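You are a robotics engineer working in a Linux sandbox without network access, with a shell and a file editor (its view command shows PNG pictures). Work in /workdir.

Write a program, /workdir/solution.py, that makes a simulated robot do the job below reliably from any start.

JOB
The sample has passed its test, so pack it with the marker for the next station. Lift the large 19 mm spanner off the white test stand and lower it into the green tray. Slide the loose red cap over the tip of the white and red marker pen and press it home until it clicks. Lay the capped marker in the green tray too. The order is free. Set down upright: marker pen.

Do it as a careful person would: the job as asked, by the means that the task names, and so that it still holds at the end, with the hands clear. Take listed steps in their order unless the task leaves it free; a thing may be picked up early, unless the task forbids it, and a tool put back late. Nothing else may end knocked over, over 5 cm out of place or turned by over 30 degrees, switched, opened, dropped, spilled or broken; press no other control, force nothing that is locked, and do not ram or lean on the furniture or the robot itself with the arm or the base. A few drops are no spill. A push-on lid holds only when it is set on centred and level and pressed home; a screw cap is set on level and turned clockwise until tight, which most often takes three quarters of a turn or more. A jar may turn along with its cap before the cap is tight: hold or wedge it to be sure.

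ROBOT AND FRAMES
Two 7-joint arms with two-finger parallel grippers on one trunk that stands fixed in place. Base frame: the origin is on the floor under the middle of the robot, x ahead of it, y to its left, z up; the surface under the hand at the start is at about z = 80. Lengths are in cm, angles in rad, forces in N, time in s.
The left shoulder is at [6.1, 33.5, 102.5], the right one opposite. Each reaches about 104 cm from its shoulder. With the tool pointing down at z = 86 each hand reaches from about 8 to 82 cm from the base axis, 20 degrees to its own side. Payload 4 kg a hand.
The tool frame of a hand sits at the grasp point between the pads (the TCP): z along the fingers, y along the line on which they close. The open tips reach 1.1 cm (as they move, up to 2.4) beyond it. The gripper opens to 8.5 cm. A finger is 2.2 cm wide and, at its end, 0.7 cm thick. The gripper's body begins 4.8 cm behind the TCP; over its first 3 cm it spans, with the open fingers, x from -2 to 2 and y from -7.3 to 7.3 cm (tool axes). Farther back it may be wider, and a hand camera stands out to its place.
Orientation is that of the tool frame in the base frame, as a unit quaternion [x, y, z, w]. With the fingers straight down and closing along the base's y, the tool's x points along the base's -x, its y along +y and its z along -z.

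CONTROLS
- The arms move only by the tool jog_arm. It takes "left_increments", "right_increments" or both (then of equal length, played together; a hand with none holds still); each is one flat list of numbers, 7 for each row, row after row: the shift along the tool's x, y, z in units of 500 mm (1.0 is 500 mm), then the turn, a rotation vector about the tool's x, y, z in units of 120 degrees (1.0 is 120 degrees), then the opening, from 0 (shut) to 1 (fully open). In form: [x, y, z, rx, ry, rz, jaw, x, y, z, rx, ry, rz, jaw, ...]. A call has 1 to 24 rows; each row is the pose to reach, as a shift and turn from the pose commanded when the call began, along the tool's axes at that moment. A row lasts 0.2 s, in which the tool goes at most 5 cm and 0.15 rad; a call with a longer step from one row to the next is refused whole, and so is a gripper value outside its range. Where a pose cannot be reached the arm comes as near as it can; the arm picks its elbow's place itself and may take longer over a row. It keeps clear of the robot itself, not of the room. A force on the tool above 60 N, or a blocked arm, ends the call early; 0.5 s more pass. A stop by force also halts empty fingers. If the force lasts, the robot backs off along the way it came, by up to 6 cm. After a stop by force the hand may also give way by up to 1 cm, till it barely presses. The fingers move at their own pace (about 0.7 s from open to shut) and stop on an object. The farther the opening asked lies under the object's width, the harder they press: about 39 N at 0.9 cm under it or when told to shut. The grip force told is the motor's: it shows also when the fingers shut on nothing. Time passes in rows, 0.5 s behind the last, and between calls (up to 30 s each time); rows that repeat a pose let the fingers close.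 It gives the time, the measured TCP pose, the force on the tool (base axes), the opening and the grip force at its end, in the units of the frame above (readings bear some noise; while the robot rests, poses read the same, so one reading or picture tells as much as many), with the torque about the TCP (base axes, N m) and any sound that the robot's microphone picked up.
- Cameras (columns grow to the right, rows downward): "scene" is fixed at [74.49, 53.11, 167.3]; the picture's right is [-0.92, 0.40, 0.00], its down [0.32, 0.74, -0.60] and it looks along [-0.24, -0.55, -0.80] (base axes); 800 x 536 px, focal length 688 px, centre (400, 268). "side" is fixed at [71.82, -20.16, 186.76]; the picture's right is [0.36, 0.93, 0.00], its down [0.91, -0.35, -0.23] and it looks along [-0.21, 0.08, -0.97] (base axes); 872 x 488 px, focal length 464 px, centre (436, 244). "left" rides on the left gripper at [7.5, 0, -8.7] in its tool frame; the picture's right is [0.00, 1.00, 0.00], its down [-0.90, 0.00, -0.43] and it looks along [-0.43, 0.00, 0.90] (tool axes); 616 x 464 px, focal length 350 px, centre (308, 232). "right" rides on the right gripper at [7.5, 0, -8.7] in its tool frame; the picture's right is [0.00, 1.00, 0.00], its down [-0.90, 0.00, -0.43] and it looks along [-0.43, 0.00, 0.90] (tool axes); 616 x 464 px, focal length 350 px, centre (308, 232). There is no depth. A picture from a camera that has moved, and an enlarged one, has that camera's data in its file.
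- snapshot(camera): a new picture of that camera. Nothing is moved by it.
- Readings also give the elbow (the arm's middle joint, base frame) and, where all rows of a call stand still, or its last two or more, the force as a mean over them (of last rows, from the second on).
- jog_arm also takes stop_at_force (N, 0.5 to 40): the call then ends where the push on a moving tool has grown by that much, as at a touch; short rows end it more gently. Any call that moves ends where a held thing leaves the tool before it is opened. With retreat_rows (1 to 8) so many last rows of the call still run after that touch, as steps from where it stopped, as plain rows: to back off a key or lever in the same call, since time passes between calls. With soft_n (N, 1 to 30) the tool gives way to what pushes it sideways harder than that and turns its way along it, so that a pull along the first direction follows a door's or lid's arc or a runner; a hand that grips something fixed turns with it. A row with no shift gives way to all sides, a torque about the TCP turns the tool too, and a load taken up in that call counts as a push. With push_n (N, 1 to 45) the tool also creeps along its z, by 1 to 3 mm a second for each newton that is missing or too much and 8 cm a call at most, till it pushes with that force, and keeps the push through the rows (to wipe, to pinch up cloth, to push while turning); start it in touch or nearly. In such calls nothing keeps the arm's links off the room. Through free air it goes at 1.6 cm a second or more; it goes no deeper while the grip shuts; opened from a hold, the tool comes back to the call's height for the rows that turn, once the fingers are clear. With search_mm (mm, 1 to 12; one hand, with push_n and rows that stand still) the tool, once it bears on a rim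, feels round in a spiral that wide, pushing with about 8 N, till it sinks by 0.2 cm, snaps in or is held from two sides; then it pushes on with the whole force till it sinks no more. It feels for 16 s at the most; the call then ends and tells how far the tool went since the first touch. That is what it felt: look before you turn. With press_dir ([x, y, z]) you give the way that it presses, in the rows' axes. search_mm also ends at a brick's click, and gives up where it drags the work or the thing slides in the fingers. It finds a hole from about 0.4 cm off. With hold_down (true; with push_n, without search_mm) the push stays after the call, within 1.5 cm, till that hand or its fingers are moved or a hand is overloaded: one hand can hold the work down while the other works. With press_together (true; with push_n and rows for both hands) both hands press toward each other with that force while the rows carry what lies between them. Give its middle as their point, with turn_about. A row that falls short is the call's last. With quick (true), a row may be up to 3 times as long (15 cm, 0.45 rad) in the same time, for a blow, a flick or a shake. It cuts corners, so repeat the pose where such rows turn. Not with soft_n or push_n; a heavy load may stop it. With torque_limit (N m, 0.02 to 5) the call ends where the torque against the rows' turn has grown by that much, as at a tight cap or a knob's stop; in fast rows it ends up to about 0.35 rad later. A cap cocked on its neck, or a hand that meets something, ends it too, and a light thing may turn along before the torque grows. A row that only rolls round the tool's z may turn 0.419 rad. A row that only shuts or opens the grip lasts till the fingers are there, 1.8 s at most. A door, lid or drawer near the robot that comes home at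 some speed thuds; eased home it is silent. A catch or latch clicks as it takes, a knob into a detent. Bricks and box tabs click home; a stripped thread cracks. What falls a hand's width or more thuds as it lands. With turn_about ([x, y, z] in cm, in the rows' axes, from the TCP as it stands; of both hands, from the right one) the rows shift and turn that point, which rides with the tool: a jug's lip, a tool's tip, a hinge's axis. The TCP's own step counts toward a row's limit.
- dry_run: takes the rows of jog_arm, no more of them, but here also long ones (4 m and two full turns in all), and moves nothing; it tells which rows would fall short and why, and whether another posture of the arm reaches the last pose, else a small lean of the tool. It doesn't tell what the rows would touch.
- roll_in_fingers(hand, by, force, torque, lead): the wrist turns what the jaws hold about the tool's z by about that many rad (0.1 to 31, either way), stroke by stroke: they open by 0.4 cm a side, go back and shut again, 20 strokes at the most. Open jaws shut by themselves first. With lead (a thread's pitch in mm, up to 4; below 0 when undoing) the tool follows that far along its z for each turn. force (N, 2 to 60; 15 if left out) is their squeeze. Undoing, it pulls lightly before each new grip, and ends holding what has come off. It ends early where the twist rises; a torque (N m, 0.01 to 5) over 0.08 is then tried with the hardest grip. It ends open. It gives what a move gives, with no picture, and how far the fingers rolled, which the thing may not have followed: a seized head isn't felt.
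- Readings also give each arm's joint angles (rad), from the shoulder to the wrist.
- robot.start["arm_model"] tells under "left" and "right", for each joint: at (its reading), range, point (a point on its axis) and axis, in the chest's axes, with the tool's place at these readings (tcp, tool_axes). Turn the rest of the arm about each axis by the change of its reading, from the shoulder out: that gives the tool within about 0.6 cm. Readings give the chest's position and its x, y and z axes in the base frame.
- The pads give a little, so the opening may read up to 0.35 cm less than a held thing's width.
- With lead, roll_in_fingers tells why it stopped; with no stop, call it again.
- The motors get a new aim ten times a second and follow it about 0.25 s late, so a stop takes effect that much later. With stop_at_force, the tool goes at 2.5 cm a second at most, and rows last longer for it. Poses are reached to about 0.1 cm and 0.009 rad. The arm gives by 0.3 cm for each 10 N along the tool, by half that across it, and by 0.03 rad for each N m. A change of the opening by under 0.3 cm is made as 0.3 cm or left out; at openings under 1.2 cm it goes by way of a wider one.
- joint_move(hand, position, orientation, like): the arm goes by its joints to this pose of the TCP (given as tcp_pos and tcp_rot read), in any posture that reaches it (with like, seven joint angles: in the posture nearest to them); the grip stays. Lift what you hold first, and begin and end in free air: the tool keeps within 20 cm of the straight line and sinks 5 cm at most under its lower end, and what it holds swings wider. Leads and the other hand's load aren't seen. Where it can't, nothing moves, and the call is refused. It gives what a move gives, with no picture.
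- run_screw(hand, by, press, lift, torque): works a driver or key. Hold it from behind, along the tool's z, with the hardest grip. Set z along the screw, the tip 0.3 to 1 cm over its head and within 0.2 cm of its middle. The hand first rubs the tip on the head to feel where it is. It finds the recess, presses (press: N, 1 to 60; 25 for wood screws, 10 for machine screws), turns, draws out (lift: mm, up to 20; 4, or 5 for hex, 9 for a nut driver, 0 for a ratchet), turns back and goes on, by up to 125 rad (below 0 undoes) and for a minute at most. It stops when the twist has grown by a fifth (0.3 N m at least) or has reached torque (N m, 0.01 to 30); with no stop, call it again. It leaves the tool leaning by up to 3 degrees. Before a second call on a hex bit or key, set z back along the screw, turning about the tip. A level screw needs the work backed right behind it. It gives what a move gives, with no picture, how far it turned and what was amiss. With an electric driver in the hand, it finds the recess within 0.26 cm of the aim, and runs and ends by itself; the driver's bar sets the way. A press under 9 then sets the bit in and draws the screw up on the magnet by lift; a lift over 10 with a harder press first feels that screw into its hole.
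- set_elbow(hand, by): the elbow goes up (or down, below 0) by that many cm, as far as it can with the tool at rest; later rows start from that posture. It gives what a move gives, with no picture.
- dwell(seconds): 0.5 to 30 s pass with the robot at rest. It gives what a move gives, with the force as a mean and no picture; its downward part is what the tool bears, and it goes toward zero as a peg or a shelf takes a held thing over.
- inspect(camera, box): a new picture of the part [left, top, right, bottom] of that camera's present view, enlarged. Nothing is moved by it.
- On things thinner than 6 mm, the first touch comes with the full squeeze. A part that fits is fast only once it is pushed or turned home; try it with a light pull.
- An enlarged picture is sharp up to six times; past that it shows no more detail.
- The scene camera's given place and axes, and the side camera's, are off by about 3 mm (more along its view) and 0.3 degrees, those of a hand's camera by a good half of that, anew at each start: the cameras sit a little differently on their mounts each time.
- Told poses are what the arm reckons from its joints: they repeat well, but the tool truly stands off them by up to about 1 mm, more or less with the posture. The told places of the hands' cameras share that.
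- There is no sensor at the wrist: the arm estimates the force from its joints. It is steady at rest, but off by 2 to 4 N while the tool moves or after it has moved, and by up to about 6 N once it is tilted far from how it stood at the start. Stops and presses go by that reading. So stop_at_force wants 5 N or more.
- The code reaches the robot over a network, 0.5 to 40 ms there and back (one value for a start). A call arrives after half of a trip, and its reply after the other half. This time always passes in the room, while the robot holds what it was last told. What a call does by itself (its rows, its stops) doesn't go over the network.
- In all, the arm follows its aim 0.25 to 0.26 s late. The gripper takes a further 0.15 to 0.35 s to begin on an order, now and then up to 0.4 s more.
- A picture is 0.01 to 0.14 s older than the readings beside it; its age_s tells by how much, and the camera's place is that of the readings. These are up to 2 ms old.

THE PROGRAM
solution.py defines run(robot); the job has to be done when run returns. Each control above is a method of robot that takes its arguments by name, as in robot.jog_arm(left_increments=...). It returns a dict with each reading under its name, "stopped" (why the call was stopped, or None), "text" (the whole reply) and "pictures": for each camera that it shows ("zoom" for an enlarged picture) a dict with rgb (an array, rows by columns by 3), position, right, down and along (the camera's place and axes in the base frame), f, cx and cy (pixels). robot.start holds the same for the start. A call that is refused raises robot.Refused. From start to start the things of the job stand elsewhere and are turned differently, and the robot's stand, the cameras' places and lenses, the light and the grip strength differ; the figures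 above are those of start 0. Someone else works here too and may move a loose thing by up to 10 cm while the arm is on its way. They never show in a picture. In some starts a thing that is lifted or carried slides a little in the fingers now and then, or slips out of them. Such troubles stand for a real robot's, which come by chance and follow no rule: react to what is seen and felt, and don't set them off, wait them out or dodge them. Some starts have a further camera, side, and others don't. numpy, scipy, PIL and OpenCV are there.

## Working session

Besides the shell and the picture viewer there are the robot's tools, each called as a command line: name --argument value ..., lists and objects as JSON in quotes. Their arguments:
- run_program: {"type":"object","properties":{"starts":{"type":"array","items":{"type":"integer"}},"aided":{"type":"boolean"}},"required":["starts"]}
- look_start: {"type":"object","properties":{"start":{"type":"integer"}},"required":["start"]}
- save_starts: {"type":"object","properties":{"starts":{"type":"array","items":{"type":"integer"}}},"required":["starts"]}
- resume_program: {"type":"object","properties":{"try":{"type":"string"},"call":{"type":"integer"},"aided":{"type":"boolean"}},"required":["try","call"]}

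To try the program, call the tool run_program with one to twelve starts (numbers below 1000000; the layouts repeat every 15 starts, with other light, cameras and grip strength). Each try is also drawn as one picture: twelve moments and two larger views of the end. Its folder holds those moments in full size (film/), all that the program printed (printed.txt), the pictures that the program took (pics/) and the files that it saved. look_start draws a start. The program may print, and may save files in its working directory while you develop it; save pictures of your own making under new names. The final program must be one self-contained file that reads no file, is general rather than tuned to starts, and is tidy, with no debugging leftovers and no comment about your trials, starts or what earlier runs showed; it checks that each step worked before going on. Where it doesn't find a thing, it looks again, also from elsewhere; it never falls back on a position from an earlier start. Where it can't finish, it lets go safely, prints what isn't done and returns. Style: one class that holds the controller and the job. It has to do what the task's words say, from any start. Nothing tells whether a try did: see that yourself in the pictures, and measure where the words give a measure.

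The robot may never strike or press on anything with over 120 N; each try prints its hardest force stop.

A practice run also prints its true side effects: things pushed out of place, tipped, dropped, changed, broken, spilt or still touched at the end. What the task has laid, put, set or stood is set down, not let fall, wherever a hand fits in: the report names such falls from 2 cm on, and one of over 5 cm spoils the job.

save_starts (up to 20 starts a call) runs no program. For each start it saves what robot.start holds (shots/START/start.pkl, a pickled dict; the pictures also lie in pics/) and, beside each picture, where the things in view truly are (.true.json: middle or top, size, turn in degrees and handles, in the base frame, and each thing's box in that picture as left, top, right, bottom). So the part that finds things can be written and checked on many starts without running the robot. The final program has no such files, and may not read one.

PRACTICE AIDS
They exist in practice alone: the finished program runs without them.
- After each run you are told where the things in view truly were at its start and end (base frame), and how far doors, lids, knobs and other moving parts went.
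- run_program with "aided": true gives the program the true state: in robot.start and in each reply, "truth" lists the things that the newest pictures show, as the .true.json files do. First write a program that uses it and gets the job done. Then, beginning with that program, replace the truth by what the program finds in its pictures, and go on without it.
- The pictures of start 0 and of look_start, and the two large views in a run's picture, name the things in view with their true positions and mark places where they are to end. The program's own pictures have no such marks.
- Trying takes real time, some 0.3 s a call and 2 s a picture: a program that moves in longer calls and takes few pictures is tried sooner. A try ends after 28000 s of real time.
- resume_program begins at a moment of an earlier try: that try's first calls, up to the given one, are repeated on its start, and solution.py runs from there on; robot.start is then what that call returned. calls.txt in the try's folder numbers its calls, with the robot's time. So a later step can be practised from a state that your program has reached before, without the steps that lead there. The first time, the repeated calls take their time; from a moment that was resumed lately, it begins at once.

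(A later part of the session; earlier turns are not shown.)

run_program --starts '[408,406,403,35,27,42,15,400]' --aided true

```text
start 408: the program ran to its end; ended at 251 s after 169 calls; force stops 0; side effects: none; picture: runs/055_start408/film.png
truly, at the start (base frame, cm): spanner middle [78.2, -17.9, 85.6], turned -82.0 degrees; pass tray top [55.9, 38.4, 80.4], turned -71.0 degrees; marker pen middle [61.9, 3.1, 80.9], turned -90.0 degrees; anvil middle [57.8, -70.0, 112.9], slid to -0.0 (shut -3.0, open 3.5); handwheel middle [57.4, -70.0, 100.9], turned to -0.0 degrees (shut -1350.0, open 1560.0); pass tray middle [55.9, 38.4, 83.0], turned -71.0 degrees; stop key middle [73.7, 15.0, 87.9], slid to -0.0 (shut 0.0, open 0.2); list key middle [73.5, 11.3, 87.9], slid to -0.0 (shut 0.0, open 0.2); save key middle [73.4, 15.0, 85.7], slid to -0.0 (shut 0.0, open 0.2); start key middle [73.3, 13.1, 85.7], slid to -0.0 (shut 0.0, open 0.2); mode key middle [73.3, 11.3, 85.7], slid to -0.0 (shut 0.0, open 0.2); end point knob middle [72.5, 8.1, 86.3], turned to 0.0 degrees (shut -60.0, open 60.0); marker cap middle [55.9, -7.0, 82.2], turned -90.0 degrees; left tilt foot middle [73.4, 25.5, 81.9], turned to -0.0 degrees (shut 0.0, open 95.0); load lever middle [61.6, -83.9, 94.2], turned to -0.0 degrees (shut 0.0, open 60.0); waste beaker middle [63.5, -39.6, 83.1], turned -140.0 degrees
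truly, at the end (base frame, cm): spanner middle [56.0, 38.5, 80.9], turned -39.0 degrees; pass tray top [55.9, 38.4, 80.4], turned -71.0 degrees; marker pen middle [58.7, 49.6, 86.3], turned -131.0 degrees; marker cap middle [58.6, 49.7, 91.4], turned -155.0 degrees; bottle cap middle [64.7, -28.0, 88.8], turned -98.0 degrees; bottle cap middle [65.2, -23.0, 88.8], turned -123.0 degrees; waste beaker middle [63.5, -39.6, 83.1], turned -140.0 degrees; pass tray middle [55.9, 38.4, 83.0], turned -71.0 degrees; water beaker middle [64.0, -33.4, 83.1], turned -138.0 degrees; chrome electrolyte bottle middle [64.7, -28.0, 84.7], turned -98.0 degrees; anvil middle [57.8, -70.0, 112.9], slid to -0.0 (shut -3.0, open 3.5); nickel electrolyte bottle middle [65.2, -23.0, 84.7], turned -123.0 degrees; handwheel middle [57.4, -70.0, 100.9], turned to -0.0 degrees (shut -1350.0, open 1560.0); test cell middle [81.3, -20.4, 97.1], slid to -0.2 (shut -0.2, open 0.4); left tilt foot middle [73.4, 25.5, 81.9], turned to -0.0 degrees (shut 0.0, open 95.0); stop key middle [73.7, 15.0, 87.9], slid to -0.0 (shut 0.0, open 0.2)
truly, parts that move: anvil slides from -30 (shut) to 35 (open) mm: -0 at the start, -0 to -0 on the way, -0 at the end; handwheel turns from -1350 (shut) to 1560 (open) degrees: -0 at the start, -0 to -0 on the way, -0 at the end; stop key slides from 0 (shut) to 2 (open) mm: -0 at the start, -0 to -0 on the way, -0 at the end; list key slides from 0 (shut) to 2 (open) mm: -0 at the start, -0 to -0 on the way, -0 at the end; save key slides from 0 (shut) to 2 (open) mm: -0 at the start, -0 to -0 on the way, -0 at the end; start key slides from 0 (shut) to 2 (open) mm: -0 at the start, -0 to -0 on the way, -0 at the end; mode key slides from 0 (shut) to 2 (open)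 mm: -0 at the start, -0 to -0 on the way, -0 at the end; end point knob turns from -60 (shut) to 60 (open) degrees: 0 at the start, 0 to 0 on the way, 0 at the end
Done.
calls 169 pictures 44 time 250.9

start 406: the program ran to its end; ended at 320 s after 211 calls; force stops 0; side effects: none; picture: runs/055_start406/film.png
truly, at the start (base frame, cm): spanner middle [83.2, -17.9, 85.6], turned -82.0 degrees; pass tray top [69.2, 46.3, 80.4], turned -10.0 degrees; marker pen middle [66.9, 3.1, 80.9], turned -90.0 degrees; marker cap middle [60.9, -7.0, 82.2], turned -90.0 degrees; bottle cap middle [70.2, -23.0, 88.8], turned -123.0 degrees; bottle cap middle [69.7, -28.0, 88.8], turned -98.0 degrees; stop key middle [78.7, 15.0, 87.9], slid to -0.0 (shut 0.0, open 0.2); pass tray middle [69.2, 46.3, 83.0], turned -10.0 degrees; save key middle [78.4, 15.0, 85.7], slid to -0.0 (shut 0.0, open 0.2); list key middle [78.5, 11.3, 87.9], slid to -0.0 (shut 0.0, open 0.2); nickel electrolyte bottle middle [70.2, -23.0, 84.7], turned -123.0 degrees; start key middle [78.3, 13.1, 85.7], slid to -0.0 (shut 0.0, open 0.2); left tilt foot middle [78.4, 25.5, 81.9], turned to -0.0 degrees (shut 0.0, open 95.0); mode key middle [78.3, 11.3, 85.7], slid to -0.0 (shut 0.0, open 0.2); chrome electrolyte bottle middle [69.7, -28.0, 84.7], turned -98.0 degrees; end point knob middle [77.5, 8.2, 86.3], turned to 0.0 degrees (shut -60.0, open 60.0)
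truly, at the end (base frame, cm): spanner middle [68.2, 46.3, 80.9], turned 22.0 degrees; pass tray top [69.2, 46.3, 80.4], turned -10.0 degrees; marker pen middle [60.0, 54.5, 86.3], turned -52.0 degrees; marker cap middle [60.1, 54.5, 91.4], turned 100.0 degrees; bottle cap middle [69.7, -28.0, 88.8], turned -98.0 degrees; bottle cap middle [70.2, -23.0, 88.8], turned -123.0 degrees; waste beaker middle [68.5, -39.6, 83.1], turned -140.0 degrees; water beaker middle [69.0, -33.3, 83.1], turned -138.0 degrees; chrome electrolyte bottle middle [69.7, -28.0, 84.7], turned -98.0 degrees; pass tray middle [69.2, 46.3, 83.0], turned -10.0 degrees; anvil middle [62.8, -70.0, 112.9], slid to -0.0 (shut -3.0, open 3.5); handwheel middle [62.4, -70.0, 100.9], turned to -0.0 degrees (shut -1350.0, open 1560.0); nickel electrolyte bottle middle [70.2, -23.0, 84.7], turned -123.0 degrees; test cell middle [86.3, -20.4, 97.1], slid to -0.2 (shut -0.2, open 0.4); left tilt foot middle [78.4, 25.5, 81.9], turned to -0.0 degrees (shut 0.0, open 95.0); rubber pad middle [82.6, -18.8, 84.5], turned -90.0 degrees
truly, parts that move: stop key slides from 0 (shut) to 2 (open) mm: -0 at the start, -0 to -0 on the way, -0 at the end; save key slides from 0 (shut) to 2 (open) mm: -0 at the start, -0 to -0 on the way, -0 at the end; list key slides from 0 (shut) to 2 (open) mm: -0 at the start, -0 to -0 on the way, -0 at the end; start key slides from 0 (shut) to 2 (open) mm: -0 at the start, -0 to -0 on the way, -0 at the end; left tilt foot turns from 0 (shut) to 95 (open) degrees: -0 at the start, -0 to -0 on the way, -0 at the end; mode key slides from 0 (shut) to 2 (open) mm: -0 at the start, -0 to -0 on the way, -0 at the end; end point knob turns from -60 (shut) to 60 (open) degrees: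 0 at the start, 0 to 0 on the way, 0 at the end; balance knob turns from -120 (shut) to 120 (open) degrees: 0 at the start, 0 to 0 on the way, 0 at the end
Setback: the cap slipped out of the left hand.
Done.
calls 211 pictures 48 time 320.2

start 403: the program ran to its end; ended at 283 s after 179 calls; force stops 0; side effects: none; picture: runs/055_start403/film.png
truly, at the start (base frame, cm): spanner middle [83.2, -27.9, 85.6], turned -82.0 degrees; pass tray top [71.0, 32.5, 80.4], turned 160.0 degrees; marker pen middle [66.9, -6.9, 80.9], turned -90.0 degrees; marker cap middle [60.9, -17.0, 82.2], turned -90.0 degrees; bottle cap middle [70.2, -33.0, 88.8], turned -123.0 degrees; bottle cap middle [69.7, -38.0, 88.8], turned -98.0 degrees; nickel electrolyte bottle middle [70.2, -33.0, 84.7], turned -123.0 degrees; chrome electrolyte bottle middle [69.7, -38.0, 84.7], turned -98.0 degrees; water beaker middle [69.0, -43.4, 83.1], turned -138.0 degrees; balance knob middle [77.4, -8.3, 86.5], turned to 0.0 degrees (shut -120.0, open 120.0); waste beaker middle [68.5, -49.6, 83.1], turned -140.0 degrees; test cell middle [86.3, -30.4, 97.1], slid to -0.2 (shut -0.2, open 0.4); rubber pad middle [82.5, -28.8, 84.5], turned -90.0 degrees; right tilt foot middle [77.7, -9.3, 81.9], turned to -0.0 degrees (shut 0.0, open 95.0); end point knob middle [77.5, -1.9, 86.3], turned to 0.0 degrees (shut -60.0, open 60.0); list key middle [78.5, 1.3, 87.9], slid to -0.0 (shut 0.0, open 0.2)
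truly, at the end (base frame, cm): spanner middle [70.6, 32.4, 80.9], turned 12.0 degrees; pass tray top [71.1, 32.5, 80.4], turned 160.0 degrees; marker pen middle [63.7, 41.3, 86.3], turned -91.0 degrees; marker cap middle [63.8, 41.3, 91.4], turned 101.0 degrees; bottle cap middle [69.7, -38.0, 88.8], turned -98.0 degrees; bottle cap middle [70.2, -33.0, 88.8], turned -123.0 degrees; chrome electrolyte bottle middle [69.7, -38.0, 84.7], turned -98.0 degrees; nickel electrolyte bottle middle [70.2, -33.0, 84.7], turned -123.0 degrees; water beaker middle [69.0, -43.4, 83.1], turned -138.0 degrees; waste beaker middle [68.5, -49.6, 83.1], turned -140.0 degrees; pass tray middle [71.1, 32.5, 83.0], turned 160.0 degrees; test cell middle [86.3, -30.4, 97.1], slid to -0.2 (shut -0.2, open 0.4); rubber pad middle [82.5, -28.8, 84.5], turned -90.0 degrees; test head middle [92.0, -28.7, 101.9], slid to 9.0 (shut 0.0, open 10.0); pipette plunger middle [81.0, 55.8, 81.5], slid to -0.0 (shut 0.0, open 1.5); anvil middle [62.8, -80.0, 112.9], slid to -0.0 (shut -3.0, open 3.5)
truly, parts that move: balance knob turns from -120 (shut) to 120 (open) degrees: 0 at the start, 0 to 0 on the way, 0 at the end; test cell slides from -2 (shut) to 4 (open) mm: -2 at the start, -2 to -2 on the way, -2 at the end; right tilt foot turns from 0 (shut) to 95 (open) degrees: -0 at the start, -0 to -0 on the way, -0 at the end; end point knob turns from -60 (shut) to 60 (open) degrees: 0 at the start, 0 to 0 on the way, 0 at the end; list key slides from 0 (shut) to 2 (open) mm: -0 at the start, -0 to -0 on the way, -0 at the end; stop key slides from 0 (shut) to 2 (open) mm: -0 at the start, -0 to -0 on the way, -0 at the end; save key slides from 0 (shut) to 2 (open) mm: -0 at the start,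 -0 to -0 on the way, -0 at the end; start key slides from 0 (shut) to 2 (open) mm: -0 at the start, -0 to -0 on the way, -0 at the end
Setback: the spanner slipped out of the left hand.
Setback: the spanner slipped out of the left hand.
Done.
calls 179 pictures 42 time 283.0

start 35: the program ran to its end; ended at 244 s after 155 calls; force stops 0; side effects: none; picture: runs/055_start35/film.png
truly, at the start (base frame, cm): spanner middle [78.2, -22.9, 85.6], turned -82.0 degrees; pass tray top [60.7, 17.7, 80.4], turned 91.0 degrees; marker pen middle [61.9, -1.9, 80.9], turned -90.0 degrees; bottle cap middle [65.2, -28.0, 88.8], turned -123.0 degrees; bottle cap middle [64.7, -33.0, 88.8], turned -98.0 degrees; marker cap middle [55.9, -12.0, 82.2], turned -90.0 degrees; nickel electrolyte bottle middle [65.2, -28.0, 84.7], turned -123.0 degrees; chrome electrolyte bottle middle [64.7, -33.0, 84.7], turned -98.0 degrees; pass tray middle [60.7, 17.7, 83.0], turned 91.0 degrees; water beaker middle [64.0, -38.4, 83.1], turned -138.0 degrees; test cell middle [81.3, -25.4, 97.1], slid to -0.2 (shut -0.2, open 0.4); waste beaker middle [63.5, -44.6, 83.1], turned -140.0 degrees; stop key middle [73.7, 10.0, 87.9], slid to -0.0 (shut 0.0, open 0.2); list key middle [73.5, 6.3, 87.9], slid to -0.0 (shut 0.0, open 0.2); save key middle [73.4, 10.0, 85.7], slid to -0.0 (shut 0.0, open 0.2); start key middle [73.3, 8.1, 85.7], slid to -0.0 (shut 0.0, open 0.2)
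truly, at the end (base frame, cm): spanner middle [61.1, 17.7, 80.9], turned -122.0 degrees; pass tray top [60.7, 17.7, 80.4], turned 91.0 degrees; marker pen middle [54.3, 26.9, 86.3], turned -23.0 degrees; marker cap middle [54.3, 27.0, 91.4], turned -164.0 degrees; bottle cap middle [64.7, -33.0, 88.8], turned -98.0 degrees; bottle cap middle [65.2, -28.0, 88.8], turned -123.0 degrees; chrome electrolyte bottle middle [64.7, -33.0, 84.7], turned -98.0 degrees; water beaker middle [64.0, -38.4, 83.1], turned -138.0 degrees; waste beaker middle [63.5, -44.6, 83.1], turned -140.0 degrees; nickel electrolyte bottle middle [65.2, -28.0, 84.7], turned -123.0 degrees; test cell middle [81.3, -25.4, 97.1], slid to -0.2 (shut -0.2, open 0.4); test head middle [87.0, -23.7, 101.9], slid to 9.0 (shut 0.0, open 10.0); pass tray middle [60.7, 17.7, 83.0], turned 91.0 degrees; rubber pad middle [77.5, -23.8, 84.5], turned -90.0 degrees; left tilt foot middle [73.4, 20.5, 81.9], turned to -0.0 degrees (shut 0.0, open 95.0); handwheel middle [57.4, -75.0, 100.9], turned to -0.0 degrees (shut -1350.0, open 1560.0)
truly, parts that move: test cell slides from -2 (shut) to 4 (open) mm: -2 at the start, -2 to -2 on the way, -2 at the end; stop key slides from 0 (shut) to 2 (open) mm: -0 at the start, -0 to -0 on the way, -0 at the end; list key slides from 0 (shut) to 2 (open) mm: -0 at the start, -0 to -0 on the way, -0 at the end; save key slides from 0 (shut) to 2 (open) mm: -0 at the start, -0 to -0 on the way, -0 at the end; start key slides from 0 (shut) to 2 (open) mm: -0 at the start, -0 to -0 on the way, -0 at the end; mode key slides from 0 (shut) to 2 (open) mm: -0 at the start, -0 to -0 on the way, -0 at the end; end point knob turns from -60 (shut) to 60 (open) degrees: 0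 at the start, 0 to 0 on the way, 0 at the end; reset button slides from 0 (shut) to 2 (open) mm: -0 at the start, -0 to -0 on the way, -0 at the end
Done.
calls 155 pictures 36 time 244.1

start 27: the program ran to its end; ended at 388 s after 264 calls; force stops 0; side effects: none; picture: runs/055_start27/film.png
truly, at the start (base frame, cm): spanner middle [78.2, -22.9, 85.6], turned -82.0 degrees; pass tray top [62.5, 34.2, 80.4], turned -176.0 degrees; marker pen middle [61.9, -1.9, 80.9], turned -90.0 degrees; pass tray middle [62.5, 34.2, 83.0], turned -176.0 degrees; marker cap middle [55.9, -12.0, 82.2], turned -90.0 degrees; bottle cap middle [65.2, -28.0, 88.8], turned -123.0 degrees; stop key middle [73.7, 10.0, 87.9], slid to -0.0 (shut 0.0, open 0.2); left tilt foot middle [73.4, 20.5, 81.9], turned to -0.0 degrees (shut 0.0, open 95.0); bottle cap middle [64.7, -33.0, 88.8], turned -98.0 degrees; save key middle [73.4, 10.0, 85.7], slid to -0.0 (shut 0.0, open 0.2); start key middle [73.3, 8.1, 85.7], slid to -0.0 (shut 0.0, open 0.2); nickel electrolyte bottle middle [65.2, -28.0, 84.7], turned -123.0 degrees; end point knob middle [72.5, 3.1, 86.3], turned to 0.0 degrees (shut -60.0, open 60.0); chrome electrolyte bottle middle [64.7, -33.0, 84.7], turned -98.0 degrees; water beaker middle [64.0, -38.4, 83.1], turned -138.0 degrees; balance knob middle [72.4, -3.3, 86.5], turned to 0.0 degrees (shut -120.0, open 120.0)
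truly, at the end (base frame, cm): spanner middle [63.0, 34.2, 80.9], turned -144.0 degrees; pass tray top [62.5, 34.4, 80.4], turned -177.0 degrees; marker pen middle [52.7, 39.9, 86.3], turned -108.0 degrees; marker cap middle [52.6, 40.0, 91.4], turned -162.0 degrees; bottle cap middle [64.7, -33.0, 88.8], turned -98.0 degrees; bottle cap middle [65.2, -28.0, 88.8], turned -123.0 degrees; chrome electrolyte bottle middle [64.7, -33.0, 84.7], turned -98.0 degrees; water beaker middle [64.0, -38.4, 83.1], turned -138.0 degrees; waste beaker middle [63.5, -44.6, 83.1], turned -140.0 degrees; pass tray middle [62.5, 34.4, 83.0], turned -177.0 degrees; nickel electrolyte bottle middle [65.2, -28.0, 84.7], turned -123.0 degrees; test cell middle [81.3, -25.4, 97.1], slid to -0.2 (shut -0.2, open 0.4); test head middle [87.0, -23.7, 101.9], slid to 9.0 (shut 0.0, open 10.0); rubber pad middle [77.5, -23.8, 84.5], turned -90.0 degrees; left tilt foot middle [73.4, 20.5, 81.9], turned to -0.0 degrees (shut 0.0, open 95.0); stop key middle [73.7, 10.0, 87.9], slid to -0.0 (shut 0.0, open 0.2)
truly, parts that move: stop key slides from 0 (shut) to 2 (open) mm: -0 at the start, -0 to -0 on the way, -0 at the end; left tilt foot turns from 0 (shut) to 95 (open) degrees: -0 at the start, -0 to -0 on the way, -0 at the end; save key slides from 0 (shut) to 2 (open) mm: -0 at the start, -0 to -0 on the way, -0 at the end; start key slides from 0 (shut) to 2 (open) mm: -0 at the start, -0 to -0 on the way, -0 at the end; end point knob turns from -60 (shut) to 60 (open) degrees: 0 at the start, 0 to 0 on the way, 0 at the end; balance knob turns from -120 (shut) to 120 (open) degrees: 0 at the start, 0 to 0 on the way, 0 at the end; right tilt foot turns from 0 (shut) to 95 (open)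 degrees: -0 at the start, -0 to -0 on the way, -0 at the end; list key slides from 0 (shut) to 2 (open) mm: -0 at the start, -0 to -0 on the way, -0 at the end
Setback: the cap slipped out of the left hand.
Setback: the spanner slipped out of the left hand.
Setback: the spanner slipped out of the left hand.
Done.
calls 264 pictures 60 time 387.9

start 42: the program ran to its end; ended at 326 s after 212 calls; force stops 0; side effects: none; picture: runs/055_start42/film.png
truly, at the start (base frame, cm): spanner middle [78.2, -22.9, 85.6], turned -82.0 degrees; pass tray top [62.5, 34.2, 80.4], turned -176.0 degrees; marker pen middle [61.9, -1.9, 80.9], turned -90.0 degrees; bottle cap middle [65.2, -28.0, 88.8], turned -123.0 degrees; bottle cap middle [64.7, -33.0, 88.8], turned -98.0 degrees; marker cap middle [55.9, -12.0, 82.2], turned -90.0 degrees; nickel electrolyte bottle middle [65.2, -28.0, 84.7], turned -123.0 degrees; chrome electrolyte bottle middle [64.7, -33.0, 84.7], turned -98.0 degrees; water beaker middle [64.0, -38.4, 83.1], turned -138.0 degrees; test cell middle [81.3, -25.4, 97.1], slid to -0.2 (shut -0.2, open 0.4); waste beaker middle [63.5, -44.6, 83.1], turned -140.0 degrees; rubber pad middle [77.5, -23.8, 84.5], turned -90.0 degrees; balance knob middle [72.4, -3.3, 86.5], turned to 0.0 degrees (shut -120.0, open 120.0); test head middle [87.0, -23.7, 101.9], slid to 9.0 (shut 0.0, open 10.0); end point knob middle [72.5, 3.1, 86.3], turned to 0.0 degrees (shut -60.0, open 60.0); crocodile clip middle [79.9, -9.6, 84.2], turned -158.0 degrees
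truly, at the end (base frame, cm): spanner middle [62.8, 34.6, 80.9], turned -144.0 degrees; pass tray top [62.5, 34.2, 80.4], turned -176.0 degrees; marker pen middle [52.4, 39.5, 86.3], turned 21.0 degrees; marker cap middle [52.3, 39.6, 91.4], turned -122.0 degrees; bottle cap middle [64.7, -33.0, 88.8], turned -98.0 degrees; bottle cap middle [65.2, -28.0, 88.8], turned -123.0 degrees; chrome electrolyte bottle middle [64.7, -33.0, 84.7], turned -98.0 degrees; water beaker middle [64.0, -38.4, 83.1], turned -138.0 degrees; waste beaker middle [63.5, -44.6, 83.1], turned -140.0 degrees; pass tray middle [62.5, 34.2, 83.0], turned -176.0 degrees; nickel electrolyte bottle middle [65.2, -28.0, 84.7], turned -123.0 degrees; test cell middle [81.3, -25.4, 97.1], slid to -0.2 (shut -0.2, open 0.4); test head middle [87.0, -23.7, 101.9], slid to 9.0 (shut 0.0, open 10.0); rubber pad middle [77.5, -23.8, 84.5], turned -90.0 degrees; anvil middle [57.8, -75.0, 112.9], slid to -0.0 (shut -3.0, open 3.5); handwheel middle [57.4, -75.0, 100.9], turned to -0.0 degrees (shut -1350.0, open 1560.0)
truly, parts that move: test cell slides from -2 (shut) to 4 (open) mm: -2 at the start, -2 to -2 on the way, -2 at the end; balance knob turns from -120 (shut) to 120 (open) degrees: 0 at the start, 0 to 0 on the way, 0 at the end; test head slides from 0 (shut) to 100 (open) mm: 90 at the start, 90 to 90 on the way, 90 at the end; end point knob turns from -60 (shut) to 60 (open) degrees: 0 at the start, 0 to 0 on the way, 0 at the end; stop key slides from 0 (shut) to 2 (open) mm: -0 at the start, -0 to -0 on the way, -0 at the end; list key slides from 0 (shut) to 2 (open) mm: -0 at the start, -0 to -0 on the way, -0 at the end; save key slides from 0 (shut) to 2 (open) mm: -0 at the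 start, -0 to -0 on the way, -0 at the end; start key slides from 0 (shut) to 2 (open) mm: -0 at the start, -0 to -0 on the way, -0 at the end
Setback: the marker slipped out of the right hand.
Setback: the spanner slipped out of the left hand.
Done.
calls 212 pictures 47 time 325.5

start 15: the program ran to its end; ended at 217 s after 137 calls; force stops 0; side effects: none; picture: runs/055_start15/film.png
truly, at the start (base frame, cm): spanner middle [78.2, -27.9, 85.6], turned -82.0 degrees; pass tray top [56.3, 21.8, 80.4], turned 8.0 degrees; marker pen middle [61.9, -6.9, 80.9], turned -90.0 degrees; bottle cap middle [64.7, -38.0, 88.8], turned -98.0 degrees; bottle cap middle [65.2, -33.0, 88.8], turned -123.0 degrees; chrome electrolyte bottle middle [64.7, -38.0, 84.7], turned -98.0 degrees; nickel electrolyte bottle middle [65.2, -33.0, 84.7], turned -123.0 degrees; water beaker middle [64.0, -43.4, 83.1], turned -138.0 degrees; waste beaker middle [63.5, -49.6, 83.1], turned -140.0 degrees; marker cap middle [55.9, -17.0, 82.2], turned -90.0 degrees; test cell middle [81.3, -30.4, 97.1], slid to -0.2 (shut -0.2, open 0.4); pass tray middle [56.3, 21.8, 83.0], turned 8.0 degrees; rubber pad middle [77.5, -28.8, 84.5], turned -90.0 degrees; test head middle [87.0, -28.7, 101.9], slid to 9.0 (shut 0.0, open 10.0); balance knob middle [72.4, -8.3, 86.5], turned to 0.0 degrees (shut -120.0, open 120.0); test stand middle [84.1, -24.7, 94.4], turned -90.0 degrees
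truly, at the end (base frame, cm): spanner middle [56.3, 21.7, 80.9], turned -24.0 degrees; pass tray top [56.4, 21.8, 80.4], turned 8.0 degrees; marker pen middle [65.3, 28.8, 86.3], turned 73.0 degrees; bottle cap middle [64.7, -38.0, 88.8], turned -98.0 degrees; marker cap middle [65.2, 28.8, 91.4], turned -81.0 degrees; bottle cap middle [65.2, -33.0, 88.8], turned -123.0 degrees; chrome electrolyte bottle middle [64.7, -38.0, 84.7], turned -98.0 degrees; nickel electrolyte bottle middle [65.2, -33.0, 84.7], turned -123.0 degrees; water beaker middle [64.0, -43.4, 83.1], turned -138.0 degrees; test cell middle [81.3, -30.4, 97.1], slid to -0.2 (shut -0.2, open 0.4); waste beaker middle [63.5, -49.6, 83.1], turned -140.0 degrees; test head middle [87.0, -28.7, 101.9], slid to 9.0 (shut 0.0, open 10.0); pass tray middle [56.4, 21.8, 83.0], turned 8.0 degrees; rubber pad middle [77.5, -28.8, 84.5], turned -90.0 degrees; pipette plunger middle [76.0, 55.8, 81.5], slid to -0.0 (shut 0.0, open 1.5); left tilt foot middle [73.4, 15.5, 81.9], turned to -0.0 degrees (shut 0.0, open 95.0)
truly, parts that move: test cell slides from -2 (shut) to 4 (open) mm: -2 at the start, -2 to -2 on the way, -2 at the end; test head slides from 0 (shut) to 100 (open) mm: 90 at the start, 90 to 90 on the way, 90 at the end; balance knob turns from -120 (shut) to 120 (open) degrees: 0 at the start, 0 to 0 on the way, 0 at the end; stop key slides from 0 (shut) to 2 (open) mm: -0 at the start, -0 to -0 on the way, -0 at the end; list key slides from 0 (shut) to 2 (open) mm: -0 at the start, -0 to -0 on the way, -0 at the end; save key slides from 0 (shut) to 2 (open) mm: -0 at the start, -0 to -0 on the way, -0 at the end; start key slides from 0 (shut) to 2 (open) mm: -0 at the start, -0 to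 -0 on the way, -0 at the end; mode key slides from 0 (shut) to 2 (open) mm: -0 at the start, -0 to -0 on the way, -0 at the end
Done.
calls 137 pictures 31 time 216.7

start 400: the program ran to its end; ended at 330 s after 223 calls; force stops 0; side effects: none; picture: runs/055_start400/film.png
truly, at the start (base frame, cm): spanner middle [73.2, -27.9, 85.6], turned -82.0 degrees; pass tray top [52.2, 16.6, 80.4], turned 76.0 degrees; marker pen middle [56.9, -6.9, 80.9], turned -90.0 degrees; bottle cap middle [60.2, -33.0, 88.8], turned -123.0 degrees; bottle cap middle [59.7, -38.0, 88.8], turned -98.0 degrees; pass tray middle [52.2, 16.6, 83.0], turned 76.0 degrees; nickel electrolyte bottle middle [60.2, -33.0, 84.7], turned -123.0 degrees; chrome electrolyte bottle middle [59.7, -38.0, 84.7], turned -98.0 degrees; marker cap middle [50.9, -17.0, 82.2], turned -90.0 degrees; stop key middle [68.7, 5.0, 87.9], slid to -0.0 (shut 0.0, open 0.2); water beaker middle [59.0, -43.4, 83.1], turned -138.0 degrees; save key middle [68.4, 5.0, 85.7], slid to -0.0 (shut 0.0, open 0.2); list key middle [68.5, 1.3, 87.9], slid to -0.0 (shut 0.0, open 0.2); test cell middle [76.3, -30.4, 97.1], slid to -0.2 (shut -0.2, open 0.4); start key middle [68.3, 3.1, 85.7], slid to -0.0 (shut 0.0, open 0.2); mode key middle [68.3, 1.3, 85.7], slid to -0.0 (shut 0.0, open 0.2)
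truly, at the end (base frame, cm): spanner middle [52.3, 16.9, 80.9], turned -135.0 degrees; pass tray top [52.2, 16.6, 80.4], turned 76.0 degrees; marker pen middle [48.0, 27.6, 86.3], turned 51.0 degrees; bottle cap middle [59.7, -38.0, 88.8], turned -98.0 degrees; bottle cap middle [60.2, -33.0, 88.8], turned -123.0 degrees; marker cap middle [48.1, 27.6, 91.4], turned 68.0 degrees; test cell middle [76.3, -30.4, 97.1], slid to -0.2 (shut -0.2, open 0.4); chrome electrolyte bottle middle [59.7, -38.0, 84.7], turned -98.0 degrees; nickel electrolyte bottle middle [60.2, -33.0, 84.7], turned -123.0 degrees; water beaker middle [59.0, -43.4, 83.1], turned -138.0 degrees; test head middle [82.0, -28.7, 101.9], slid to 9.0 (shut 0.0, open 10.0); waste beaker middle [58.5, -49.6, 83.1], turned -140.0 degrees; rubber pad middle [72.5, -28.8, 84.5], turned -90.0 degrees; pipette plunger middle [71.0, 55.8, 81.5], slid to -0.0 (shut 0.0, open 1.5); pass tray middle [52.2, 16.6, 83.0], turned 76.0 degrees; test stand middle [79.1, -24.7, 94.4], turned -90.0 degrees
truly, parts that move: stop key slides from 0 (shut) to 2 (open) mm: -0 at the start, -0 to -0 on the way, -0 at the end; save key slides from 0 (shut) to 2 (open) mm: -0 at the start, -0 to -0 on the way, -0 at the end; list key slides from 0 (shut) to 2 (open) mm: -0 at the start, -0 to -0 on the way, -0 at the end; test cell slides from -2 (shut) to 4 (open) mm: -2 at the start, -2 to -2 on the way, -2 at the end; start key slides from 0 (shut) to 2 (open) mm: -0 at the start, -0 to -0 on the way, -0 at the end; mode key slides from 0 (shut) to 2 (open) mm: -0 at the start, -0 to -0 on the way, -0 at the end; end point knob turns from -60 (shut) to 60 (open) degrees: 0 at the start, 0 to 0 on the way, 0 at the end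; left tilt foot turns from 0 (shut) to 95 (open) degrees: -0 at the start, -0 to -0 on the way, -0 at the end
Setback: the cap slipped out of the left hand.
Setback: the spanner slipped out of the left hand.
Setback: the spanner slipped out of the left hand.
Done.
calls 223 pictures 50 time 330.3
```

```bash
cd /workdir; dev/build.sh; cp solution.py dev/final_e.py; mkdir -p dev/src_v7; ls -d src_v* dev/src_v* 2>/dev/null; cp src/a_head.py src/b_job.py dev/src_v7/; python3 -m pyflakes solution.py 2>&1 | head; awk 'length>115' solution.py | wc -l; grep -n "open(\|pickle\|truth\|print(" solution.py
```

```text
1510 solution.py
dev/src_v7
src_v1
src_v2
src_v3
src_v4
src_v5
src_v6
python3.13: No module named pyflakes
0
1470:            print(f"Setback: {trouble}.")
1506:        print("Not done: " + "; ".join(undone) + "." if undone else "Done.")
```

run_program --starts '[412,413,414,415,416,417,418,419,420,421,422,423]'

```text
start 412: the program ran to its end; ended at 219 s after 136 calls; force stops 0; side effects: none; picture: runs/056_start412/film.png
truly, at the start (base frame, cm): spanner middle [73.2, -22.9, 85.6], turned -82.0 degrees; pass tray top [62.6, 37.1, 80.4], turned -17.0 degrees; marker pen middle [56.9, -1.9, 80.9], turned -90.0 degrees; handwheel middle [52.4, -75.0, 100.9], turned to -0.0 degrees (shut -1350.0, open 1560.0); anvil middle [52.8, -75.0, 112.9], slid to -0.0 (shut -3.0, open 3.5); stop key middle [68.7, 10.0, 87.9], slid to -0.0 (shut 0.0, open 0.2); save key middle [68.4, 10.0, 85.7], slid to -0.0 (shut 0.0, open 0.2); left tilt foot middle [68.4, 20.5, 81.9], turned to -0.0 degrees (shut 0.0, open 95.0); pass tray middle [62.6, 37.1, 83.0], turned -17.0 degrees; end point knob middle [67.5, 3.2, 86.3], turned to 0.0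 degrees (shut -60.0, open 60.0); reset button middle [67.4, -0.7, 86.0], slid to -0.0 (shut 0.0, open 0.2); balance knob middle [67.4, -3.3, 86.5], turned to 0.0 degrees (shut -120.0, open 120.0); waste beaker middle [58.5, -44.6, 83.1], turned -140.0 degrees; thickness meter middle [80.2, 7.8, 84.9], turned -92.0 degrees; right tilt foot middle [67.7, -4.3, 81.9], turned to -0.0 degrees (shut 0.0, open 95.0); water beaker middle [59.0, -38.3, 83.1], turned -138.0 degrees
truly, at the end (base frame, cm): spanner middle [62.5, 36.9, 80.9], turned 15.0 degrees; pass tray top [62.7, 37.1, 80.4], turned -17.0 degrees; marker pen middle [55.1, 45.6, 86.3], turned -14.0 degrees; marker cap middle [55.1, 45.7, 91.4], turned -150.0 degrees; bottle cap middle [59.7, -33.0, 88.8], turned -98.0 degrees; bottle cap middle [60.2, -28.0, 88.8], turned -123.0 degrees; chrome electrolyte bottle middle [59.7, -33.0, 84.7], turned -98.0 degrees; water beaker middle [59.0, -38.3, 83.1], turned -138.0 degrees; test cell middle [76.3, -25.4, 97.1], slid to -0.2 (shut -0.2, open 0.4); waste beaker middle [58.5, -44.6, 83.1], turned -140.0 degrees; nickel electrolyte bottle middle [60.2, -28.0, 84.7], turned -123.0 degrees; pass tray middle [62.7, 37.1, 83.0], turned -17.0 degrees; test head middle [82.0, -23.6, 101.9], slid to 9.0 (shut 0.0, open 10.0); rubber pad middle [72.5, -23.8, 84.5], turned -90.0 degrees; left tilt foot middle [68.4, 20.5, 81.9], turned to -0.0 degrees (shut 0.0, open 95.0); anvil middle [52.8, -75.0, 112.9], slid to -0.0 (shut -3.0, open 3.5)
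truly, parts that move: handwheel turns from -1350 (shut) to 1560 (open) degrees: -0 at the start, -0 to -0 on the way, -0 at the end; anvil slides from -30 (shut) to 35 (open) mm: -0 at the start, -0 to -0 on the way, -0 at the end; stop key slides from 0 (shut) to 2 (open) mm: -0 at the start, -0 to -0 on the way, -0 at the end; save key slides from 0 (shut) to 2 (open) mm: -0 at the start, -0 to -0 on the way, -0 at the end; left tilt foot turns from 0 (shut) to 95 (open) degrees: -0 at the start, -0 to -0 on the way, -0 at the end; end point knob turns from -60 (shut) to 60 (open) degrees: 0 at the start, 0 to 0 on the way, 0 at the end; reset button slides from 0 (shut) to 2 (open) mm: -0 at the start, -0 to -0 on the way, -0 at the end; balance knob turns from -120 (shut) to 120 (open) degrees: 0 at the start, 0 to 0 on the way, 0 at the end
Done.

start 413: the program ran to its end; ended at 288 s after 211 calls; force stops 0; side effects: none; picture: runs/056_start413/film.png
truly, at the start (base frame, cm): spanner middle [73.2, -27.9, 85.6], turned -82.0 degrees; pass tray top [51.6, 24.6, 80.4], turned -99.0 degrees; marker pen middle [56.9, -6.9, 80.9], turned -90.0 degrees; pass tray middle [51.6, 24.6, 83.0], turned -99.0 degrees; anvil middle [52.8, -80.0, 112.9], slid to -0.0 (shut -3.0, open 3.5); handwheel middle [52.4, -80.0, 100.9], turned to -0.0 degrees (shut -1350.0, open 1560.0); stop key middle [68.7, 5.0, 87.9], slid to -0.0 (shut 0.0, open 0.2); save key middle [68.4, 5.0, 85.7], slid to -0.0 (shut 0.0, open 0.2); list key middle [68.5, 1.3, 87.9], slid to -0.0 (shut 0.0, open 0.2); start key middle [68.3, 3.1, 85.7], slid to -0.0 (shut 0.0, open 0.2); left tilt foot middle [68.4, 15.5, 81.9], turned to -0.0 degrees (shut 0.0, open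 95.0); mode key middle [68.3, 1.3, 85.7], slid to -0.0 (shut 0.0, open 0.2); end point knob middle [67.5, -1.9, 86.3], turned to 0.0 degrees (shut -60.0, open 60.0); balance knob middle [67.4, -8.3, 86.5], turned to 0.0 degrees (shut -120.0, open 120.0); marker cap middle [50.9, -17.0, 82.2], turned -90.0 degrees; waste beaker middle [58.5, -49.6, 83.1], turned -140.0 degrees
truly, at the end (base frame, cm): spanner middle [51.9, 24.7, 80.9], turned -131.0 degrees; pass tray top [51.6, 24.6, 80.4], turned -99.0 degrees; marker pen middle [47.2, 34.9, 86.3], turned -6.0 degrees; bottle cap middle [59.7, -38.0, 88.8], turned -98.0 degrees; marker cap middle [47.1, 35.0, 91.4], turned -140.0 degrees; bottle cap middle [60.2, -33.0, 88.8], turned -123.0 degrees; test cell middle [76.3, -30.4, 97.1], slid to -0.2 (shut -0.2, open 0.4); chrome electrolyte bottle middle [59.7, -38.0, 84.7], turned -98.0 degrees; nickel electrolyte bottle middle [60.2, -33.0, 84.7], turned -123.0 degrees; water beaker middle [59.0, -43.4, 83.1], turned -138.0 degrees; test head middle [82.0, -28.7, 101.9], slid to 9.0 (shut 0.0, open 10.0); waste beaker middle [58.5, -49.6, 83.1], turned -140.0 degrees; rubber pad middle [72.6, -28.8, 84.5], turned -90.0 degrees; pass tray middle [51.6, 24.6, 83.0], turned -99.0 degrees; pipette plunger middle [71.0, 55.8, 81.5], slid to -0.0 (shut 0.0, open 1.5); test stand middle [79.1, -24.7, 94.4], turned -90.0 degrees
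truly, parts that move: anvil slides from -30 (shut) to 35 (open) mm: -0 at the start, -0 to -0 on the way, -0 at the end; handwheel turns from -1350 (shut) to 1560 (open) degrees: -0 at the start, -0 to -0 on the way, -0 at the end; stop key slides from 0 (shut) to 2 (open) mm: -0 at the start, -0 to -0 on the way, -0 at the end; save key slides from 0 (shut) to 2 (open) mm: -0 at the start, -0 to -0 on the way, -0 at the end; list key slides from 0 (shut) to 2 (open) mm: -0 at the start, -0 to -0 on the way, -0 at the end; start key slides from 0 (shut) to 2 (open) mm: -0 at the start, -0 to -0 on the way, -0 at the end; left tilt foot turns from 0 (shut) to 95 (open) degrees: -0 at the start, -0 to -0 on the way, -0 at the end; mode key slides from 0 (shut) to 2 (open) mm: -0 at the start, -0 to -0 on the way, -0 at the end
Setback: the marker has slid too far between the fingers.
Done.

start 414: the program ran to its end; ended at 223 s after 136 calls; force stops 0; side effects: none; picture: runs/056_start414/film.png
truly, at the start (base frame, cm): spanner middle [73.2, -27.9, 85.6], turned -82.0 degrees; pass tray top [57.5, 35.8, 80.4], turned -25.0 degrees; marker pen middle [56.9, -6.9, 80.9], turned -90.0 degrees; anvil middle [52.8, -80.0, 112.9], slid to -0.0 (shut -3.0, open 3.5); handwheel middle [52.4, -80.0, 100.9], turned to -0.0 degrees (shut -1350.0, open 1560.0); stop key middle [68.7, 5.0, 87.9], slid to -0.0 (shut 0.0, open 0.2); list key middle [68.5, 1.3, 87.9], slid to -0.0 (shut 0.0, open 0.2); waste beaker middle [58.5, -49.6, 83.1], turned -140.0 degrees; save key middle [68.4, 5.0, 85.7], slid to -0.0 (shut 0.0, open 0.2); end point knob middle [67.5, -1.9, 86.3], turned to 0.0 degrees (shut -60.0, open 60.0); start key middle [68.3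, 3.1, 85.7], slid to -0.0 (shut 0.0, open 0.2); mode key middle [68.3, 1.3, 85.7], slid to -0.0 (shut 0.0, open 0.2); marker cap middle [50.9, -17.0, 82.2], turned -90.0 degrees; bottle cap middle [59.7, -38.0, 88.8], turned -98.0 degrees; balance knob middle [67.4, -8.3, 86.5], turned to 0.0 degrees (shut -120.0, open 120.0); water beaker middle [59.0, -43.4, 83.1], turned -138.0 degrees
truly, at the end (base frame, cm): spanner middle [57.5, 35.7, 80.9], turned 7.0 degrees; pass tray top [57.5, 35.8, 80.4], turned -25.0 degrees; marker pen middle [51.4, 45.4, 86.3], turned -6.0 degrees; marker cap middle [51.4, 45.5, 91.4], turned -144.0 degrees; bottle cap middle [59.7, -38.0, 88.8], turned -98.0 degrees; bottle cap middle [60.2, -33.0, 88.8], turned -123.0 degrees; test cell middle [76.3, -30.4, 97.1], slid to -0.2 (shut -0.2, open 0.4); chrome electrolyte bottle middle [59.7, -38.0, 84.7], turned -98.0 degrees; nickel electrolyte bottle middle [60.2, -33.0, 84.7], turned -123.0 degrees; water beaker middle [59.0, -43.4, 83.1], turned -138.0 degrees; pass tray middle [57.5, 35.8, 83.0], turned -25.0 degrees; test head middle [82.0, -28.7, 101.9], slid to 9.0 (shut 0.0, open 10.0); waste beaker middle [58.5, -49.6, 83.1], turned -140.0 degrees; rubber pad middle [72.5, -28.8, 84.5], turned -90.0 degrees; pipette plunger middle [71.0, 55.8, 81.5], slid to -0.0 (shut 0.0, open 1.5); test stand middle [79.1, -24.7, 94.4], turned -90.0 degrees
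truly, parts that move: anvil slides from -30 (shut) to 35 (open) mm: -0 at the start, -0 to -0 on the way, -0 at the end; handwheel turns from -1350 (shut) to 1560 (open) degrees: -0 at the start, -0 to -0 on the way, -0 at the end; stop key slides from 0 (shut) to 2 (open) mm: -0 at the start, -0 to -0 on the way, -0 at the end; list key slides from 0 (shut) to 2 (open) mm: -0 at the start, -0 to -0 on the way, -0 at the end; save key slides from 0 (shut) to 2 (open) mm: -0 at the start, -0 to -0 on the way, -0 at the end; end point knob turns from -60 (shut) to 60 (open) degrees: 0 at the start, 0 to 0 on the way, 0 at the end; start key slides from 0 (shut) to 2 (open) mm: -0 at the start, -0 to -0 on the way, -0 at the end; mode key slides from 0 (shut) to 2 (open) mm: -0 at the start, -0 to -0 on the way, -0 at the end
Done.

start 415: the program ran to its end; ended at 216 s after 137 calls; force stops 0; side effects: none; picture: runs/056_start415/film.png
truly, at the start (base frame, cm): spanner middle [73.2, -27.9, 85.6], turned -82.0 degrees; pass tray top [52.2, 16.6, 80.4], turned 76.0 degrees; marker pen middle [56.9, -6.9, 80.9], turned -90.0 degrees; pass tray middle [52.2, 16.6, 83.0], turned 76.0 degrees; marker cap middle [50.9, -17.0, 82.2], turned -90.0 degrees; bottle cap middle [60.2, -33.0, 88.8], turned -123.0 degrees; stop key middle [68.7, 5.0, 87.9], slid to -0.0 (shut 0.0, open 0.2); list key middle [68.5, 1.3, 87.9], slid to -0.0 (shut 0.0, open 0.2); bottle cap middle [59.7, -38.0, 88.8], turned -98.0 degrees; save key middle [68.4, 5.0, 85.7], slid to -0.0 (shut 0.0, open 0.2); start key middle [68.3, 3.1, 85.7], slid to -0.0 (shut 0.0, open 0.2); end point knob middle [67.5, -1.9, 86.3], turned to 0.0 degrees (shut -60.0, open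 60.0); mode key middle [68.3, 1.3, 85.7], slid to -0.0 (shut 0.0, open 0.2); reset button middle [67.4, -5.7, 86.0], slid to -0.0 (shut 0.0, open 0.2); nickel electrolyte bottle middle [60.2, -33.0, 84.7], turned -123.0 degrees; balance knob middle [67.4, -8.3, 86.5], turned to 0.0 degrees (shut -120.0, open 120.0)
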